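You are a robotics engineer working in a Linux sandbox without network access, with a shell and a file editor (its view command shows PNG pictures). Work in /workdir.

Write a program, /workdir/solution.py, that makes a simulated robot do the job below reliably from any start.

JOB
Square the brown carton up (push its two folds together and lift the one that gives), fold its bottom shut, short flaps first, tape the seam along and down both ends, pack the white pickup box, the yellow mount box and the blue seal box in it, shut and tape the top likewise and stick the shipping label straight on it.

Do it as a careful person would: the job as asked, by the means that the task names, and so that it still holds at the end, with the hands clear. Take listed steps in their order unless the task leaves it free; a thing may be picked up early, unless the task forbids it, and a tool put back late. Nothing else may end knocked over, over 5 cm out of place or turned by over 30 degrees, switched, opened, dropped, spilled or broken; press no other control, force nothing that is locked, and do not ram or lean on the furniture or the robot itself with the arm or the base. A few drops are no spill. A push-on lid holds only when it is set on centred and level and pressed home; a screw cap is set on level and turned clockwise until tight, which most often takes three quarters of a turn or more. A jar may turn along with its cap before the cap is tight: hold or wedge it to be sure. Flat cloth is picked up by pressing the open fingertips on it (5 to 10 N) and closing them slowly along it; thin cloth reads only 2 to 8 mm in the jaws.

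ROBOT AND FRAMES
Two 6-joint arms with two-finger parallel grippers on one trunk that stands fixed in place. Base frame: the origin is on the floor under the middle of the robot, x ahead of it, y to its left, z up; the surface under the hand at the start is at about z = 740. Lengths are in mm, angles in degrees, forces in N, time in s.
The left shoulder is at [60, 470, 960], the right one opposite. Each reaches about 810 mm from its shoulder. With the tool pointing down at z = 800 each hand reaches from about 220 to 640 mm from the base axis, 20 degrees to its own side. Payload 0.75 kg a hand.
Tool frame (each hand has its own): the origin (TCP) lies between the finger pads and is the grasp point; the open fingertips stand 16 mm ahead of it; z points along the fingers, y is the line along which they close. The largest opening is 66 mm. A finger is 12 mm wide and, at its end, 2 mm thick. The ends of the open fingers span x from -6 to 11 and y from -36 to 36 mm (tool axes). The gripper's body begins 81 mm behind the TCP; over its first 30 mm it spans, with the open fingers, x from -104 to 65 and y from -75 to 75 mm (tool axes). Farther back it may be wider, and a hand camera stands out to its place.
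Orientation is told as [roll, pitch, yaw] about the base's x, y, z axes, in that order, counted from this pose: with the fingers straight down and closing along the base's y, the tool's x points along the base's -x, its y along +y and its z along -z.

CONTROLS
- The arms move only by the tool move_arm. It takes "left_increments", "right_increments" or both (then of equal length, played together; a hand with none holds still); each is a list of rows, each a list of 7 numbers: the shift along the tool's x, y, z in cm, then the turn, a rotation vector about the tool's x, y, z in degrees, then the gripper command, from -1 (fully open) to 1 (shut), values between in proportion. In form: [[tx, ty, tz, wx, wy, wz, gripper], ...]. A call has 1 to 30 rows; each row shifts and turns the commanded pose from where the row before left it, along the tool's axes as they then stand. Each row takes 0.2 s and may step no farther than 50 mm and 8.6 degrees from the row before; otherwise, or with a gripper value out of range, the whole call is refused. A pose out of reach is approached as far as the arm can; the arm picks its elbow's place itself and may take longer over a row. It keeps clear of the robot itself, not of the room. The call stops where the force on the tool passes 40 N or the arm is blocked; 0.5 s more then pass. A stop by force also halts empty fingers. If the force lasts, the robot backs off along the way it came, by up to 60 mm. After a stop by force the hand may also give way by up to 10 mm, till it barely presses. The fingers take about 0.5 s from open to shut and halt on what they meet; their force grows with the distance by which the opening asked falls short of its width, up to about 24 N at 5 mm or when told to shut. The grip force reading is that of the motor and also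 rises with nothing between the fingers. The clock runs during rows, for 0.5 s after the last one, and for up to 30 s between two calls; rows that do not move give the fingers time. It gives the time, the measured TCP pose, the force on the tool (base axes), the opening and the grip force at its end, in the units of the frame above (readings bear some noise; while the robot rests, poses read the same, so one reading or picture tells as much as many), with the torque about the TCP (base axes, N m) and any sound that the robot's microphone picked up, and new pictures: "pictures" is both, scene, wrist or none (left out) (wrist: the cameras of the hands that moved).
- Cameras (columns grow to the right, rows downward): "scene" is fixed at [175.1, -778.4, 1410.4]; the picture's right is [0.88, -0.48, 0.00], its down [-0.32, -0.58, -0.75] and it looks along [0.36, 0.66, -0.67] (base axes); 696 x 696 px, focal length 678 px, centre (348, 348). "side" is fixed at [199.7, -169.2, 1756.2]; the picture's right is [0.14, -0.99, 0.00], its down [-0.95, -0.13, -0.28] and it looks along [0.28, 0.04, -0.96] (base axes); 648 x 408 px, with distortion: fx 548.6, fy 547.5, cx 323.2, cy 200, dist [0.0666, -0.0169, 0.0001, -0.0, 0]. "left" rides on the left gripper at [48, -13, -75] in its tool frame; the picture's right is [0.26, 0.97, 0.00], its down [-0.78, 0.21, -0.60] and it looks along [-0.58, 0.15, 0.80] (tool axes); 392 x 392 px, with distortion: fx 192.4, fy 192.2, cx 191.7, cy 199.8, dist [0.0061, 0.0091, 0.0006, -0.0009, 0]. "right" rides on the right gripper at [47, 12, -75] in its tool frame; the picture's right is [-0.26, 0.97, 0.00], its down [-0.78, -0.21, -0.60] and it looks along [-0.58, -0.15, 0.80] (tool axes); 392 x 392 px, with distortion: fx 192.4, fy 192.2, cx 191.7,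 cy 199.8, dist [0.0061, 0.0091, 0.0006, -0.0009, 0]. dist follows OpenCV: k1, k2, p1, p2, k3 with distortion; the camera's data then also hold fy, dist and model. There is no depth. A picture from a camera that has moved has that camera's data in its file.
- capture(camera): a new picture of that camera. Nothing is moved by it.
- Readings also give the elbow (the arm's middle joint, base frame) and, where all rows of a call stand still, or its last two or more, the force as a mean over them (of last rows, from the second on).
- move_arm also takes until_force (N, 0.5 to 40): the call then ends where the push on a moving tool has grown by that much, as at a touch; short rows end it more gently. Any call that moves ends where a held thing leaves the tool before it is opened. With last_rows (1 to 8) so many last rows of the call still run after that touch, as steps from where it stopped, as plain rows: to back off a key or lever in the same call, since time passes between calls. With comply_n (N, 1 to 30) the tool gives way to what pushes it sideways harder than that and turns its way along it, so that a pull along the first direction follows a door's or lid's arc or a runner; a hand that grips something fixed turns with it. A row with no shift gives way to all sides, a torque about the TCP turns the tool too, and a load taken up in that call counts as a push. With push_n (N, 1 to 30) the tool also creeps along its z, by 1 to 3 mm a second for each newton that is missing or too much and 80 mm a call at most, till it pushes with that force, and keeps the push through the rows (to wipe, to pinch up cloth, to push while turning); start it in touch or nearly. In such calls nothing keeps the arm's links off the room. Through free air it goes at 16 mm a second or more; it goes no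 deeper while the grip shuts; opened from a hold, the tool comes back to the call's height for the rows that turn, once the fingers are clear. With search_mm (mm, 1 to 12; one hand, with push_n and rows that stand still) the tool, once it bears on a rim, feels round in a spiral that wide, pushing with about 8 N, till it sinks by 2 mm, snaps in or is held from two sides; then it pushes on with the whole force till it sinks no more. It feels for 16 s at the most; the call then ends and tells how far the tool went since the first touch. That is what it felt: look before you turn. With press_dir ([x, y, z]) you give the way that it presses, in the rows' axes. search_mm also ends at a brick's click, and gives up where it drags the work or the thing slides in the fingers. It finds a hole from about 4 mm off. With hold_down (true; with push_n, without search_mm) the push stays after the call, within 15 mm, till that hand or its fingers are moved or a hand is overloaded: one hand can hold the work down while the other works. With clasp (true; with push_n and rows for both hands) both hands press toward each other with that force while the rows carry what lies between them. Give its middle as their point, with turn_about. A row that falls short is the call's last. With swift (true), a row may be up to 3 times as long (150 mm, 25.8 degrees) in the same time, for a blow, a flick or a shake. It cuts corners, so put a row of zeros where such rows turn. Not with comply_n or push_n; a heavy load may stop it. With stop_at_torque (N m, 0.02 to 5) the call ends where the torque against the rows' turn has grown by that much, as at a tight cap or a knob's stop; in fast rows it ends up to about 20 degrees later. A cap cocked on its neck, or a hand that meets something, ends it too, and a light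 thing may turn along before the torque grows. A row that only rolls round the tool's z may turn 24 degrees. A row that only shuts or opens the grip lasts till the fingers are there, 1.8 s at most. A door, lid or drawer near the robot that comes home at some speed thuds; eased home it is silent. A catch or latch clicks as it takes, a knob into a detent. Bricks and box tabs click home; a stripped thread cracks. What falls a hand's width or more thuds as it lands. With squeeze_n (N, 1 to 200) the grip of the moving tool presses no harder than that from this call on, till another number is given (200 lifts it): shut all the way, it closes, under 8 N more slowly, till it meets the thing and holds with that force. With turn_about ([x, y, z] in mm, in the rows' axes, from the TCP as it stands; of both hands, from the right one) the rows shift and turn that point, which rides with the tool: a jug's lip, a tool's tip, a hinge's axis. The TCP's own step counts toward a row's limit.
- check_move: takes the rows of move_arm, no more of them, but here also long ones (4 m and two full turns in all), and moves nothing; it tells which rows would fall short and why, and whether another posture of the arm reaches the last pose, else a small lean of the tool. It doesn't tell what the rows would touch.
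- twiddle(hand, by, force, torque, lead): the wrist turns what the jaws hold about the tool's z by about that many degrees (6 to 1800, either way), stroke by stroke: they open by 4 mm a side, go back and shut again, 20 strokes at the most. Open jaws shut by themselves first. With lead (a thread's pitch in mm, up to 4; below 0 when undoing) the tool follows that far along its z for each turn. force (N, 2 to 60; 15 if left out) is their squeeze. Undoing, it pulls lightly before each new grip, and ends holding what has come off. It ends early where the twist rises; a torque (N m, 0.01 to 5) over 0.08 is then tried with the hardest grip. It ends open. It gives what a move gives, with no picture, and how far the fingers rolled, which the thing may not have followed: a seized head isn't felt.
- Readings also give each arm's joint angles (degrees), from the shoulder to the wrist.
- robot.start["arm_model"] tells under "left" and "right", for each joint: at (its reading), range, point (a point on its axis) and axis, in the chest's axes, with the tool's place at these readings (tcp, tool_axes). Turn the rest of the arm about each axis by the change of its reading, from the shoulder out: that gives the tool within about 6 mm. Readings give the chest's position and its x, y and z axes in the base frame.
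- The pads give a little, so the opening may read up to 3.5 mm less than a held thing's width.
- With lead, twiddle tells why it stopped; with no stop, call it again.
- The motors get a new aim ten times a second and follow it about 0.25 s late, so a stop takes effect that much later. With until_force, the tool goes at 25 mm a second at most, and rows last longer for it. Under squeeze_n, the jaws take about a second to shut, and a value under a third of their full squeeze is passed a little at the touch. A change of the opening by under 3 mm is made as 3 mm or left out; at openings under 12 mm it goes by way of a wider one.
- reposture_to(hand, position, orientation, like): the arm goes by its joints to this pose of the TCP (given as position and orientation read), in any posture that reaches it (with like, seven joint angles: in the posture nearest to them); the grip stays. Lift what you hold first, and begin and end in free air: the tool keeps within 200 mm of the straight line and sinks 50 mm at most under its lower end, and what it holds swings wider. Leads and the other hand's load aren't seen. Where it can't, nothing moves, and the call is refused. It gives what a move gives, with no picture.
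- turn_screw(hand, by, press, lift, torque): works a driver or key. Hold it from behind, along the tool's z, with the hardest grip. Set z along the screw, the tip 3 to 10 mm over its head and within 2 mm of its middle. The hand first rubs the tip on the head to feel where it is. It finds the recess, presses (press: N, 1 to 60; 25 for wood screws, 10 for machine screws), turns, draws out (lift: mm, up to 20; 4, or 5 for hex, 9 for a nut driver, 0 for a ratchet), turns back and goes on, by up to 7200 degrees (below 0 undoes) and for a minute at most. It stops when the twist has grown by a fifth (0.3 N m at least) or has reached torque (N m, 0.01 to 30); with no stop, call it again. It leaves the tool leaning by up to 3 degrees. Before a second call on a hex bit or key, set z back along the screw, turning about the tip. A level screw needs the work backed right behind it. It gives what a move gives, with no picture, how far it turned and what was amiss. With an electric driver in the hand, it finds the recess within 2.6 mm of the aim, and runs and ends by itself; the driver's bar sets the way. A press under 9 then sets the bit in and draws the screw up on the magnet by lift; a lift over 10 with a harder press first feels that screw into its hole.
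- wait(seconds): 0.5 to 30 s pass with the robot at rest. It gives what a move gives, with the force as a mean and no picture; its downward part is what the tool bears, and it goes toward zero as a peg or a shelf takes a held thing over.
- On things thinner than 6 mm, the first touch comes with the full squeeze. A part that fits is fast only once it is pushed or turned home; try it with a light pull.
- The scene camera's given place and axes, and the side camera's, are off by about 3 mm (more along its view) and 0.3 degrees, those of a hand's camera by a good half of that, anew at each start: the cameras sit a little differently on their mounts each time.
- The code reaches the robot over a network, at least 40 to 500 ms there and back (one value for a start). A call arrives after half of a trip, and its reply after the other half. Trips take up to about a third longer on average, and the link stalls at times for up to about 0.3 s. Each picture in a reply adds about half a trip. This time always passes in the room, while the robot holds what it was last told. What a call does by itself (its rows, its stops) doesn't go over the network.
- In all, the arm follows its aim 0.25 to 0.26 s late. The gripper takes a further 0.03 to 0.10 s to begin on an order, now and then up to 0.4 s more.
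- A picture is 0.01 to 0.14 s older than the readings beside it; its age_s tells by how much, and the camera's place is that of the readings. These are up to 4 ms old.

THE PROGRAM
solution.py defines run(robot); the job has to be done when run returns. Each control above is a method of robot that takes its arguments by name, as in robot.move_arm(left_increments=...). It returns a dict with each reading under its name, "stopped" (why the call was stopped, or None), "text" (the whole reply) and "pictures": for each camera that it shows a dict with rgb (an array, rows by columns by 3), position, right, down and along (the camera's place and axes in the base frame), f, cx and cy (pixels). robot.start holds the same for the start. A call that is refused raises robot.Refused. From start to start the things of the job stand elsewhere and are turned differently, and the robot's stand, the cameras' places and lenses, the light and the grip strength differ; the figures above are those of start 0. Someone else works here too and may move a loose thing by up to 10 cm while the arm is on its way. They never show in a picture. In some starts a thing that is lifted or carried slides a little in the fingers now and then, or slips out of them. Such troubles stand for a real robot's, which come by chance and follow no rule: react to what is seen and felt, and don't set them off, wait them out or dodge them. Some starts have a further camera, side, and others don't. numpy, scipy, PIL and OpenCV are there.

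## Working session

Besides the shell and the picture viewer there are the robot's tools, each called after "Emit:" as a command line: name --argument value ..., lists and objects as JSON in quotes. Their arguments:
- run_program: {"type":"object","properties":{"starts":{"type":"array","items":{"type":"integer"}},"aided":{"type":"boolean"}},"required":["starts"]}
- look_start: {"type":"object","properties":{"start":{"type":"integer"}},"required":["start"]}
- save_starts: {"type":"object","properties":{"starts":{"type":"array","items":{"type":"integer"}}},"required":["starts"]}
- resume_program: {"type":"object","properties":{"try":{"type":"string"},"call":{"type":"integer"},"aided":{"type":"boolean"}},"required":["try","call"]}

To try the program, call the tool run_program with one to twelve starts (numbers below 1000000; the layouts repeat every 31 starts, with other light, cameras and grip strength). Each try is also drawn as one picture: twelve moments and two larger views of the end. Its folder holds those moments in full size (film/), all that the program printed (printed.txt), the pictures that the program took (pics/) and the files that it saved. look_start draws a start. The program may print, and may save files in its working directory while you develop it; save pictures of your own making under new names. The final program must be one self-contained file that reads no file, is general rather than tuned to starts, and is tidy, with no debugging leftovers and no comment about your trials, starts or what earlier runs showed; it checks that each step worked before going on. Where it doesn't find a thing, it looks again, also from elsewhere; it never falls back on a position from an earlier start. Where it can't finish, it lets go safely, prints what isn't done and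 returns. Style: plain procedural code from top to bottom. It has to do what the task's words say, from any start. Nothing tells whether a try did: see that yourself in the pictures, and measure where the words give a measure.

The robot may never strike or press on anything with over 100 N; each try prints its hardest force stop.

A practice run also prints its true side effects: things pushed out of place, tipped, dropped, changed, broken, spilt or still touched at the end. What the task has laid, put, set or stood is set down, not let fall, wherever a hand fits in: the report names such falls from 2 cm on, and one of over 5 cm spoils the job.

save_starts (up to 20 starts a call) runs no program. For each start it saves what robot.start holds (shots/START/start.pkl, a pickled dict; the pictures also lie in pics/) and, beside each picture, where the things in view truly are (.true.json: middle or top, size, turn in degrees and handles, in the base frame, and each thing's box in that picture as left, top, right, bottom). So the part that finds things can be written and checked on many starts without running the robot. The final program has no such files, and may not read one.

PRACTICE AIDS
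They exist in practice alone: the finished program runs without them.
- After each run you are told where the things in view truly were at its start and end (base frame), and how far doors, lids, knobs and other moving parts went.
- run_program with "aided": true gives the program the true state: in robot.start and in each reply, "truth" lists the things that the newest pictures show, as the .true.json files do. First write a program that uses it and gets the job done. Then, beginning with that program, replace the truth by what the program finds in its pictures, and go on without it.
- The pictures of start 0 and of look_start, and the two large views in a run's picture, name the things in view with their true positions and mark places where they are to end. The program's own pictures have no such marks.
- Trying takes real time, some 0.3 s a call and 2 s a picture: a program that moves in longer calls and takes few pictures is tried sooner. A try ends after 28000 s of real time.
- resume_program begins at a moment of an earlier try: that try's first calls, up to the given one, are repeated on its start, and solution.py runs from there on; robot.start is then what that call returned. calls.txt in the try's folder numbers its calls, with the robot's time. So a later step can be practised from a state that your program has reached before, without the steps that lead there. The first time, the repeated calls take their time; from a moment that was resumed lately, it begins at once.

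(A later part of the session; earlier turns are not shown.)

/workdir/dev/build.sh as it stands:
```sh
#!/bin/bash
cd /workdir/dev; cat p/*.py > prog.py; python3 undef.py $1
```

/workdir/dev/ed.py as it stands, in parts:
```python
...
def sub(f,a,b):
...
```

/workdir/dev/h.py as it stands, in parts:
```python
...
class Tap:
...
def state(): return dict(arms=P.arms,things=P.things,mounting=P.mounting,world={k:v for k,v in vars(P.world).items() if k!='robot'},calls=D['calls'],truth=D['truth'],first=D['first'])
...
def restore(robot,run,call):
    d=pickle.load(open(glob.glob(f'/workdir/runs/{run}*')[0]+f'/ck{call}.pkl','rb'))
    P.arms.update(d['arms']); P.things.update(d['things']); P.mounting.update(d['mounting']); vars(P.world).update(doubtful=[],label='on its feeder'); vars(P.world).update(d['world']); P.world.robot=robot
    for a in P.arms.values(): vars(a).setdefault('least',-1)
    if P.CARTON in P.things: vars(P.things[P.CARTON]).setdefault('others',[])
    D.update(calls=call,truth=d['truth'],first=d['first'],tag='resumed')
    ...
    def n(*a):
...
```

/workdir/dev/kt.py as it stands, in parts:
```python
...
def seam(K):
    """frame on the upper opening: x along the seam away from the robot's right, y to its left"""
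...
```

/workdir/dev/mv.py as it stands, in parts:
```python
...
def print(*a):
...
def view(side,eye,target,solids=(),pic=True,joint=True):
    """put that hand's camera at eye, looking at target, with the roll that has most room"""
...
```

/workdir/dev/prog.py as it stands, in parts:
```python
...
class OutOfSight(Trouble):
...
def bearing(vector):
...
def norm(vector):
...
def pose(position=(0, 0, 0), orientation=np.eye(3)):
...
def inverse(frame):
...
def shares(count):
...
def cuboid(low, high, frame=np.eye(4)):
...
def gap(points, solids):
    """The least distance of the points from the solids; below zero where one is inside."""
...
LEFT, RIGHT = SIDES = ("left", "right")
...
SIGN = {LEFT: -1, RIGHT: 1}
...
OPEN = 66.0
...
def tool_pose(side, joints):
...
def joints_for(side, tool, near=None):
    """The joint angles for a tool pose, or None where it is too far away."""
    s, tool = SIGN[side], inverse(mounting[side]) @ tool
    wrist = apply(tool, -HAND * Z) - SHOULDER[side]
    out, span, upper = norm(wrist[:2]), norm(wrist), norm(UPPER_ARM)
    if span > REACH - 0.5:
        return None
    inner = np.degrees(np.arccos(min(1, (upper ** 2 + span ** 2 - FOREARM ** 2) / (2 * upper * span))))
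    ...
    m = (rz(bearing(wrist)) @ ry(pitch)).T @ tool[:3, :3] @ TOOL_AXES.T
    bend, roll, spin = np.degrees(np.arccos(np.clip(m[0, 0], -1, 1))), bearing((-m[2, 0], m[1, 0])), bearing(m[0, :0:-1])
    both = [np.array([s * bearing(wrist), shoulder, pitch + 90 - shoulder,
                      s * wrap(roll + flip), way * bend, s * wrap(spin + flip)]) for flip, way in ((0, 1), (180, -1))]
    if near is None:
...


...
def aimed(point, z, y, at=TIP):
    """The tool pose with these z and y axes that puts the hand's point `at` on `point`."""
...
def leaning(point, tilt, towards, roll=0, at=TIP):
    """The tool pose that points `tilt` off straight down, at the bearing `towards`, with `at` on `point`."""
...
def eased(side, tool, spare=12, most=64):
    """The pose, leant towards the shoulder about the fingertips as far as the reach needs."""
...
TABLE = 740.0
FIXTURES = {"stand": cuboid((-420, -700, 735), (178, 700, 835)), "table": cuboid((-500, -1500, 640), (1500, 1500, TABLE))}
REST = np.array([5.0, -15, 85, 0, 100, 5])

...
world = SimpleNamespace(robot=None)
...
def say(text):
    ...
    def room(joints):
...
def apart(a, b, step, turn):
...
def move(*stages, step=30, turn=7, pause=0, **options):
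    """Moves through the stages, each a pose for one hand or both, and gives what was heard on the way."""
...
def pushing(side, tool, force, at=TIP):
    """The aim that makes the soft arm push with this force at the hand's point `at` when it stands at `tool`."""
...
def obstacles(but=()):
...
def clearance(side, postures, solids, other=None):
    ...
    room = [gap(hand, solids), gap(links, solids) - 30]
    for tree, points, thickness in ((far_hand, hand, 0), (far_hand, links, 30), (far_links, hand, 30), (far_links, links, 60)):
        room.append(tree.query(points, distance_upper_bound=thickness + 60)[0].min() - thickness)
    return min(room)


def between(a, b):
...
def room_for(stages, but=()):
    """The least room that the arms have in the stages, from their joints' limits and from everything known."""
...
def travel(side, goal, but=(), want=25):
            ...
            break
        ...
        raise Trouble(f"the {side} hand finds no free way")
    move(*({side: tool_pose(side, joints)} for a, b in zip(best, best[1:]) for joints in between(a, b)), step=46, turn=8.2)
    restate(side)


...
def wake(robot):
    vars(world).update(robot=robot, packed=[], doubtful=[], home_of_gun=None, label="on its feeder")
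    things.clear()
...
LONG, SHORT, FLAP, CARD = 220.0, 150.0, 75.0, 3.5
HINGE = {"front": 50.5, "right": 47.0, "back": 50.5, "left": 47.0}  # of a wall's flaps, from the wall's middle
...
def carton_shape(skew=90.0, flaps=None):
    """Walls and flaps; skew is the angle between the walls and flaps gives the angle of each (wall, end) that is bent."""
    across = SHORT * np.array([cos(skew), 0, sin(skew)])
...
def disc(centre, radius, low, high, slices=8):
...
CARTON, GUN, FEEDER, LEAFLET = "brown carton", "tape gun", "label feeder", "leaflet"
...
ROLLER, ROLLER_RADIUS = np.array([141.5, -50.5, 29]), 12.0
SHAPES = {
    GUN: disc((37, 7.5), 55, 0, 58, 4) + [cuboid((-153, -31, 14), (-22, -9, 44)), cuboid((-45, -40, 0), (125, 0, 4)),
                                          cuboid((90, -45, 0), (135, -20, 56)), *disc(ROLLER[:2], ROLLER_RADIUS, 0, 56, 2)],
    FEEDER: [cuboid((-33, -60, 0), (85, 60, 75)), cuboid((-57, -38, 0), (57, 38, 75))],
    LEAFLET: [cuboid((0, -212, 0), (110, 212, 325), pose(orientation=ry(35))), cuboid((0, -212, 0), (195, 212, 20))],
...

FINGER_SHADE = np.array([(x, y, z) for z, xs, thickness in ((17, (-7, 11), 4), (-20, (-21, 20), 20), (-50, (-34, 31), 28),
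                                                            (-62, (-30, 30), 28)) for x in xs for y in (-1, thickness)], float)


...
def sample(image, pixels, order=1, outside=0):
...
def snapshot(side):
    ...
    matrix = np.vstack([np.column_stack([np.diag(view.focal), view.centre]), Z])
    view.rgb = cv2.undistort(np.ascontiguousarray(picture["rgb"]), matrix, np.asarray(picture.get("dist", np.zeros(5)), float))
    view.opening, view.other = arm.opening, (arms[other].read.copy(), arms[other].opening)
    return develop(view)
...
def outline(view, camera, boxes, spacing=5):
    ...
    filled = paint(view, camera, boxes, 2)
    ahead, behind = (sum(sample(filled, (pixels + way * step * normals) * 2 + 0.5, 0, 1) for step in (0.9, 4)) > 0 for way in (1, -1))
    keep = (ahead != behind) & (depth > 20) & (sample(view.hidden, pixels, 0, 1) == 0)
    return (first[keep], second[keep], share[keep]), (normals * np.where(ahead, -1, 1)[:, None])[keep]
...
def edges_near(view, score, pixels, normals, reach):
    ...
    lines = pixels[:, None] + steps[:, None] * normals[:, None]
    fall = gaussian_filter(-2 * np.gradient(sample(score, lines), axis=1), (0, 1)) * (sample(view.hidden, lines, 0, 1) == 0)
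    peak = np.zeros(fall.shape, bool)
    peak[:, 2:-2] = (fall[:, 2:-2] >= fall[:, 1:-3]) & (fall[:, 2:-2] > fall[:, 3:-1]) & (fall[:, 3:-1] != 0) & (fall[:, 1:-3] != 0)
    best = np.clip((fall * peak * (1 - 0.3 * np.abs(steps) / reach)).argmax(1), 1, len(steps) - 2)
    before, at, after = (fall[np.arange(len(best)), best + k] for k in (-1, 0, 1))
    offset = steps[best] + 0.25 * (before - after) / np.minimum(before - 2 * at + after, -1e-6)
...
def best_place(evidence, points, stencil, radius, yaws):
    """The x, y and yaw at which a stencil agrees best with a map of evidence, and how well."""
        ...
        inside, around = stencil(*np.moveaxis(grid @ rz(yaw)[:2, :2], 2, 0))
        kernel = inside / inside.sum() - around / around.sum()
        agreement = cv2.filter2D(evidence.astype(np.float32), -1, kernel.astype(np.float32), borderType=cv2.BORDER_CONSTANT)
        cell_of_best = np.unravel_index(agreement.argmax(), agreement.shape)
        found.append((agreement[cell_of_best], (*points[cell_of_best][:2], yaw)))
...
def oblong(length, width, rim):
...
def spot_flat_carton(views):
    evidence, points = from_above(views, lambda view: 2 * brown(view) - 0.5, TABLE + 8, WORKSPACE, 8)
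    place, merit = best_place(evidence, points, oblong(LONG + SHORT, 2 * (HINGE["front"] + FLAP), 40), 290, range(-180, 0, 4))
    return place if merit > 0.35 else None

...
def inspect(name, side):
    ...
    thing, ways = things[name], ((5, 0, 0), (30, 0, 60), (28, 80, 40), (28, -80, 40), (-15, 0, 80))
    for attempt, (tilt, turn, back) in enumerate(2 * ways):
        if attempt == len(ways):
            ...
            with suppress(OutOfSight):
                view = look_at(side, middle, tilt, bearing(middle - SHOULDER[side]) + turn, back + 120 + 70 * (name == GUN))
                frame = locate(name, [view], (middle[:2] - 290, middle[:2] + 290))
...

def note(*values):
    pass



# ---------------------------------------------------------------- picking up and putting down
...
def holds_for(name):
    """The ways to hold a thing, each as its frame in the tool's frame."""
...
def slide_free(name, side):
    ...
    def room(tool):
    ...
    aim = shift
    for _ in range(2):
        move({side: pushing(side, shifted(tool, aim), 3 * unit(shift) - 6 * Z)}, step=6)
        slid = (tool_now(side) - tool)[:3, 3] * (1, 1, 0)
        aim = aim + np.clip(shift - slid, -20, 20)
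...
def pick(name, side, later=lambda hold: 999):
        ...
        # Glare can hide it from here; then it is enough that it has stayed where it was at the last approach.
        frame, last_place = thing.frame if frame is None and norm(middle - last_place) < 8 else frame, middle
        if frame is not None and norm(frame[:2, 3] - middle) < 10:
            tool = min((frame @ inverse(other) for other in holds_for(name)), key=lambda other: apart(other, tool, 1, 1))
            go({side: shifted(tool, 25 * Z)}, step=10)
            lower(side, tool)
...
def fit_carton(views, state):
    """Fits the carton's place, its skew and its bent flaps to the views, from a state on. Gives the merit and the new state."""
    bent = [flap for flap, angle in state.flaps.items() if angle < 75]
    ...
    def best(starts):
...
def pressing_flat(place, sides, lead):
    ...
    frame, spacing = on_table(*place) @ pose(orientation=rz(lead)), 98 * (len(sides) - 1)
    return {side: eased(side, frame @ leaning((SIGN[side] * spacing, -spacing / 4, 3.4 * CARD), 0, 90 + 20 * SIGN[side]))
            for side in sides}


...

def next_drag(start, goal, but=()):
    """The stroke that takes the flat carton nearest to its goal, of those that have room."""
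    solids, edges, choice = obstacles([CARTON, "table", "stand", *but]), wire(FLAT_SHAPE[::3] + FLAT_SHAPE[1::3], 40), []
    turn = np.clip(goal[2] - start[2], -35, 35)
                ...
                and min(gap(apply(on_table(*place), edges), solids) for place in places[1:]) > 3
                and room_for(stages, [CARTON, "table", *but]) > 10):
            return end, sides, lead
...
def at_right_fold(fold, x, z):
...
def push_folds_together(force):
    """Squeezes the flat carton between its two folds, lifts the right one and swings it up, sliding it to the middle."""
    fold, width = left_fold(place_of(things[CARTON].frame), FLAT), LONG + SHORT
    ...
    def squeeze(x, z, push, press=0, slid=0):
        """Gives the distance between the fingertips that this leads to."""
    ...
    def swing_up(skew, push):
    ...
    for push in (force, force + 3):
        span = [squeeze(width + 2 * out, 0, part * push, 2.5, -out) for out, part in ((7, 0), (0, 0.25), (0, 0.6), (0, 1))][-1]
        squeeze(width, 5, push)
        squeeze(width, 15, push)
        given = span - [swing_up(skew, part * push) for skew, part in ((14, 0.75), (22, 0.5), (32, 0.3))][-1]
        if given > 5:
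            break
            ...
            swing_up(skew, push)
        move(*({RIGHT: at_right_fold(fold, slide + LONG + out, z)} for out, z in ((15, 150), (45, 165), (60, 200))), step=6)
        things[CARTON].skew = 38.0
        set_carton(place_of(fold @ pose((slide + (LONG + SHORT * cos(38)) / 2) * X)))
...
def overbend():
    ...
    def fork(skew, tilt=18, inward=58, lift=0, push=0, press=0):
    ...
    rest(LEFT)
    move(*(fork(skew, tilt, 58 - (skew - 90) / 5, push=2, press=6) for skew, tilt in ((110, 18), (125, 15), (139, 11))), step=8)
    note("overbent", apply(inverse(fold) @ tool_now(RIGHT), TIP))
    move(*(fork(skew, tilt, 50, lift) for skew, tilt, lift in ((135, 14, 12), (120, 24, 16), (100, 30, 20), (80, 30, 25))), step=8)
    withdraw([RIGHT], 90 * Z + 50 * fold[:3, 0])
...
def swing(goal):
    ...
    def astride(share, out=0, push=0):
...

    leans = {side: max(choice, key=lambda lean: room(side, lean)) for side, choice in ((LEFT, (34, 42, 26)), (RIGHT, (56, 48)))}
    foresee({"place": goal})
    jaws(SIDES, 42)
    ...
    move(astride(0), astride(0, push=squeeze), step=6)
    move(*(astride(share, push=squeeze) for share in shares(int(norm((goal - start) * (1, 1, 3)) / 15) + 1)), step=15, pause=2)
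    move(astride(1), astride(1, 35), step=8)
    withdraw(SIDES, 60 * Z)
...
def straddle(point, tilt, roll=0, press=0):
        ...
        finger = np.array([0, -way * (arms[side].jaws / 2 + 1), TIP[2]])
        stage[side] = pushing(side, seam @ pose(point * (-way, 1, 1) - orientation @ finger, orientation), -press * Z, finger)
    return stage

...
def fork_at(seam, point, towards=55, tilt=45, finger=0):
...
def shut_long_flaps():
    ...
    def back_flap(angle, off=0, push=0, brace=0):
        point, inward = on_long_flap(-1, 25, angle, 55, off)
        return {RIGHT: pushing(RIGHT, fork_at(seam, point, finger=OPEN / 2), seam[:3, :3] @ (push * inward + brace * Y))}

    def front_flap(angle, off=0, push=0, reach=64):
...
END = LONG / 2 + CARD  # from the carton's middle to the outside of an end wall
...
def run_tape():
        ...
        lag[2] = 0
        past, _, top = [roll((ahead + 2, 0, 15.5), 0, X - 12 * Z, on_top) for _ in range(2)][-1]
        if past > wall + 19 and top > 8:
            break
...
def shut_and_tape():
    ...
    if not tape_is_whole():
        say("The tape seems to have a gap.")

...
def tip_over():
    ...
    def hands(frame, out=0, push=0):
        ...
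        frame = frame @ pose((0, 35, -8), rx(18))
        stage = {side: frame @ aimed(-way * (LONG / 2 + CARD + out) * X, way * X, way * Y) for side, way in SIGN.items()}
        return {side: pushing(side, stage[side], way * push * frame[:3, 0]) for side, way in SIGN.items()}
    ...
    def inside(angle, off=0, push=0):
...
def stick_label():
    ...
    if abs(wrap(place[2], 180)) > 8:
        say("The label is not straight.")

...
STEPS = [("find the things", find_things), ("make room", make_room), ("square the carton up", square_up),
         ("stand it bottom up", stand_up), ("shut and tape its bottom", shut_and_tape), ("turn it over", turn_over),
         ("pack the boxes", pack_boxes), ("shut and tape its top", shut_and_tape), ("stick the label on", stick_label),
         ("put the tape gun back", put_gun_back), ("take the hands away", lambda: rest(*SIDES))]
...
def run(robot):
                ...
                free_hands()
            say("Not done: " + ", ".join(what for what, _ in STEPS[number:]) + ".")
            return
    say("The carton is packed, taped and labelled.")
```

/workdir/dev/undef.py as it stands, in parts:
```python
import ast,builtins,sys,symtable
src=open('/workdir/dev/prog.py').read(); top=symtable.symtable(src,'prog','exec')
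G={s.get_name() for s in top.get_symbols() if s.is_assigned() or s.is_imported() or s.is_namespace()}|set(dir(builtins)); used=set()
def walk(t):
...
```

```bash
cd /workdir/dev; cat > /tmp/e.py <<'E'
from ed import *
sub('0_','''    bend, roll, spin = np.degrees(np.arccos(np.clip(m[0, 0], -1, 1))), bearing((-m[2, 0], m[1, 0])), bearing(m[0, :0:-1])
''','''    tilt = np.degrees(np.arccos(np.clip(m[0, 0], -1, 1)))
    roll, spin = bearing((-m[2, 0], m[1, 0])), bearing((m[0, 2], m[0, 1]))
''')
sub('0_','way * bend, s','way * tilt, s')
sub('1_0','''835)), "table": cuboid''','''835)),
            "table": cuboid''')
sub('1_0','''in ((far_hand, hand, 0), (far_hand, links, 30), (far_links, hand, 30), (far_links, links, 60)):''','''in ((far_hand, hand, 0), (far_hand, links, 30),
                                    (far_links, hand, 30), (far_links, links, 60)):''')
sub('1_0','''    move(*({side: tool_pose(side, joints)} for a, b in zip(best, best[1:]) for joints in between(a, b)), step=46, turn=8.2)
''','''    postures = [joints for a, b in zip(best, best[1:]) for joints in between(a, b)]
    move(*({side: tool_pose(side, joints)} for joints in postures), step=46, turn=8.2)
''')
sub('1a','''"""Walls and flaps; skew is the angle between the walls and flaps gives the angle of each (wall, end) that is bent."""''','''"""Walls and flaps, from the angle between the walls and the angle of each bent flap, keyed by wall and end."""''')
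sub('1a','''    GUN: disc((37, 7.5), 55, 0, 58, 4) + [cuboid((-153, -31, 14), (-22, -9, 44)), cuboid((-45, -40, 0), (125, 0, 4)),
                                          cuboid((90, -45, 0), (135, -20, 56)), *disc(ROLLER[:2], ROLLER_RADIUS, 0, 56, 2)],
''','''    GUN: [*disc((37, 7.5), 55, 0, 58, 4), cuboid((-153, -31, 14), (-22, -9, 44)), cuboid((-45, -40, 0), (125, 0, 4)),
          cuboid((90, -45, 0), (135, -20, 56)), *disc(ROLLER[:2], ROLLER_RADIUS, 0, 56, 2)],
''')
sub('2','''FINGER_SHADE = np.array([(x, y, z) for z, xs, thickness in ((17, (-7, 11), 4), (-20, (-21, 20), 20), (-50, (-34, 31), 28),
                                                            (-62, (-30, 30), 28)) for x in xs for y in (-1, thickness)], float)
''','''FINGER_SECTIONS = (17, (-7, 11), 4), (-20, (-21, 20), 20), (-50, (-34, 31), 28), (-62, (-30, 30), 28)
FINGER_SHADE = np.array([(x, y, z) for z, xs, thickness in FINGER_SECTIONS for x in xs for y in (-1, thickness)], float)
''')
sub('2','''    view.rgb = cv2.undistort(np.ascontiguousarray(picture["rgb"]), matrix, np.asarray(picture.get("dist", np.zeros(5)), float))
''','''    distortion = np.asarray(picture.get("dist", np.zeros(5)), float)
    view.rgb = cv2.undistort(np.ascontiguousarray(picture["rgb"]), matrix, distortion)
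''')
sub('2','''for step in (0.9, 4)) > 0 for way in (1, -1))''','''for step in (0.9, 4)) > 0
                     for way in (1, -1))''')
sub('2','''axis=1), (0, 1)) * (sample(view.hidden, lines, 0, 1) == 0)
    peak = np.zeros(fall.shape, bool)
    peak[:, 2:-2] = (fall[:, 2:-2] >= fall[:, 1:-3]) & (fall[:, 2:-2] > fall[:, 3:-1]) & (fall[:, 3:-1] != 0) & (fall[:, 1:-3] != 0)
''','''axis=1), (0, 1))
    fall *= sample(view.hidden, lines, 0, 1) == 0
    before, at, after = fall[:, 1:-3], fall[:, 2:-2], fall[:, 3:-1]
    peak = np.pad((at >= before) & (at > after) & (after != 0) & (before != 0), ((0, 0), (2, 2)))
''')
sub('2','''        kernel = inside / inside.sum() - around / around.sum()
        agreement = cv2.filter2D(evidence.astype(np.float32), -1, kernel.astype(np.float32), borderType=cv2.BORDER_CONSTANT)
''','''        kernel = (inside / inside.sum() - around / around.sum()).astype(np.float32)
        agreement = cv2.filter2D(evidence.astype(np.float32), -1, kernel, borderType=cv2.BORDER_CONSTANT)
''')
sub('3','''    place, merit = best_place(evidence, points, oblong(LONG + SHORT, 2 * (HINGE["front"] + FLAP), 40), 290, range(-180, 0, 4))
''','''    stencil = oblong(LONG + SHORT, 2 * (HINGE["front"] + FLAP), 40)
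    place, merit = best_place(evidence, points, stencil, 290, range(-180, 0, 4))
''')
sub('3','''    for attempt, (tilt, turn, back) in enumerate(2 * ways):''','''    distance = 190 if name == GUN else 120
    for attempt, (tilt, turn, back) in enumerate(2 * ways):''')
sub('3','back + 120 + 70 * (name == GUN))','distance + back)')
sub('4','''            tool = min((frame @ inverse(other) for other in holds_for(name)), key=lambda other: apart(other, tool, 1, 1))
''','''            grasps = [frame @ inverse(other) for other in holds_for(name)]
            tool = min(grasps, key=lambda grasp: apart(grasp, tool, 1, 1))
''')
sub('4','''        frame, last_place = thing.frame if frame is None and norm(middle - last_place) < 8 else frame, middle
''','''        if frame is None and norm(middle - last_place) < 8:
            frame = thing.frame
        last_place = middle
''')
sub('5','''"""Fits the carton's place, its skew and its bent flaps to the views, from a state on. Gives the merit and the new state."""''','''"""Fits the carton's place, skew and bent flaps to the views, from a state on; gives the merit and the new state."""''')
sub('5','''    return {side: eased(side, frame @ leaning((SIGN[side] * spacing, -spacing / 4, 3.4 * CARD), 0, 90 + 20 * SIGN[side]))
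            for side in sides}
''','''    tools = {side: leaning((SIGN[side] * spacing, -spacing / 4, 3.4 * CARD), 0, 90 + 20 * SIGN[side]) for side in sides}
    return {side: eased(side, frame @ tool) for side, tool in tools.items()}
''')
sub('5','''def next_drag(start, goal, but=()):''','''def next_drag(start, goal):''')
sub('5','''obstacles([CARTON, "table", "stand", *but]), wire''','''obstacles([CARTON, "table", "stand"]), wire''')
sub('5','''room_for(stages, [CARTON, "table", *but]) > 10''','''room_for(stages, [CARTON, "table"]) > 10''')
sub('5','''"""Squeezes the flat carton between its two folds, lifts the right one and swings it up, sliding it to the middle."""''','''"""Squeezes the flat carton between its folds, lifts the right one and swings it up, sliding it to the middle."""''')
sub('5','''        span = [squeeze(width + 2 * out, 0, part * push, 2.5, -out) for out, part in ((7, 0), (0, 0.25), (0, 0.6), (0, 1))][-1]
''','''        for out, part in ((7, 0), (0, 0.25), (0, 0.6), (0, 1)):
            span = squeeze(width + 2 * out, 0, part * push, 2.5, -out)
''')
sub('5','''        given = span - [swing_up(skew, part * push) for skew, part in ((14, 0.75), (22, 0.5), (32, 0.3))][-1]
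''','''        for skew, part in ((14, 0.75), (22, 0.5), (32, 0.3)):
            given = span - swing_up(skew, part * push)
''')
sub('5','''        move(*({RIGHT: at_right_fold(fold, slide + LONG + out, z)} for out, z in ((15, 150), (45, 165), (60, 200))), step=6)
''','''        away = (15, 150), (45, 165), (60, 200)
        move(*({RIGHT: at_right_fold(fold, slide + LONG + out, z)} for out, z in away), step=6)
''')
sub('5','''    move(*(fork(skew, tilt, 58 - (skew - 90) / 5, push=2, press=6) for skew, tilt in ((110, 18), (125, 15), (139, 11))), step=8)
''','''    there, back = ((110, 18), (125, 15), (139, 11)), ((135, 14, 12), (120, 24, 16), (100, 30, 20), (80, 30, 25))
    move(*(fork(skew, tilt, 58 - (skew - 90) / 5, push=2, press=6) for skew, tilt in there), step=8)
''')
sub('5','''for skew, tilt, lift in ((135, 14, 12), (120, 24, 16), (100, 30, 20), (80, 30, 25))), step=8)''','''for skew, tilt, lift in back), step=8)''')
sub('6','''room(side, lean)) for side, choice in ((LEFT, (34, 42, 26)), (RIGHT, (56, 48)))}''','''room(side, lean))
             for side, choice in ((LEFT, (34, 42, 26)), (RIGHT, (56, 48)))}''')
sub('6','''    move(*(astride(share, push=squeeze) for share in shares(int(norm((goal - start) * (1, 1, 3)) / 15) + 1)), step=15, pause=2)
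''','''    count = int(norm((goal - start) * (1, 1, 3)) / 15) + 1
    move(*(astride(share, push=squeeze) for share in shares(count)), step=15, pause=2)
''')
sub('6','''        stage[side] = pushing(side, seam @ pose(point * (-way, 1, 1) - orientation @ finger, orientation), -press * Z, finger)
''','''        tool = seam @ pose(point * (-way, 1, 1) - orientation @ finger, orientation)
        stage[side] = pushing(side, tool, -press * Z, finger)
''')
sub('6','''        return {RIGHT: pushing(RIGHT, fork_at(seam, point, finger=OPEN / 2), seam[:3, :3] @ (push * inward + brace * Y))}
''','''        force = seam[:3, :3] @ (push * inward + brace * Y)
        return {RIGHT: pushing(RIGHT, fork_at(seam, point, finger=OPEN / 2), force)}
''')
sub('8','''        stage = {side: frame @ aimed(-way * (LONG / 2 + CARD + out) * X, way * X, way * Y) for side, way in SIGN.items()}''','''        stage = {side: frame @ aimed(-way * (END + out) * X, way * X, way * Y) for side, way in SIGN.items()}''')
sub('7','''        past, _, top = [roll((ahead + 2, 0, 15.5), 0, X - 12 * Z, on_top) for _ in range(2)][-1]
''','''        for _ in range(2):
            past, _, top = roll((ahead + 2, 0, 15.5), 0, X - 12 * Z, on_top)
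''')
sub('7','''        say("The tape seems to have a gap.")''','''        world.flaws.append(f"the tape on the {'top' if world.packed else 'bottom'} seems to have a gap")''')
sub('8','''        say("The label is not straight.")''','''        world.flaws.append("the label is not straight")''')
sub('1_0','packed=[], doubtful=[],','packed=[], doubtful=[], flaws=[],')
sub('9','''            say("Not done: " + ", ".join(what for what, _ in STEPS[number:]) + ".")
            return
    say("The carton is packed, taped and labelled.")''','''            say("Not done: " + ", ".join(what for what, _ in STEPS[number:]) + ".")
            break
    else:
        say("The carton is packed, taped and labelled.")
    for flaw in world.flaws:
        say(f"Not as it should be: {flaw}.")''')
E
PYTHONPATH=. python3 /tmp/e.py; ./build.sh x; awk 'length>120 {print NR": "$0}' prog.py; sed -i "s/vars(P.world).update(doubtful=\[\],/vars(P.world).update(doubtful=[],flaws=[],/" h.py; grep -n "next_drag" *.py | grep -v prog.py
cat > final.py <<'E'
# writes dev/final_prog.py: prog.py without its notes
import re,ast
s=open('/workdir/dev/prog.py').read()
s=s.replace('def note(*values):\n    pass\n\n\n','')
s=re.sub(r'^ *note\(.*\)\n','',s,flags=re.M)
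assert 'note(' not in s; ast.parse(s); open('/workdir/dev/final_prog.py','w').write(s)
# locals that are assigned and never read
for f in ast.walk(ast.parse(s)):
    if isinstance(f,ast.FunctionDef):
        N=[n for n in ast.walk(f) if isinstance(n,ast.Name)]; L={n.id for n in N if isinstance(n.ctx,ast.Load)}
        u={n.id for n in N if isinstance(n.ctx,ast.Store)}|{a.arg for a in f.args.args}
        if u-L-{'_'}: print('unread in',f.name,u-L-{'_'})
print(s.count('\n'),'lines')
E
python3 final.py; time ./dall 2>&1 | tail -25
```

```text
unused ['box_look', 'run', 'standing']
long []
1811:     note("back flap down", apply(inverse(seam) @ tool_now(RIGHT), TIP), apply(inverse(seam) @ back_flap(90)[RIGHT], TIP))
2296 lines
ok: 0 1 4 5 7 8 9 10 11 12 15 16 20 21 22 23 24 25 26 28 30
real	4m23.825s
user	8m40.547s
sys	0m0.478s
```

```bash
cd /workdir; cp dev/final_prog.py solution.py; cp -r dev/p bak/p_092; cp solution.py bak/final_092.py
```

```text
(no output)
```

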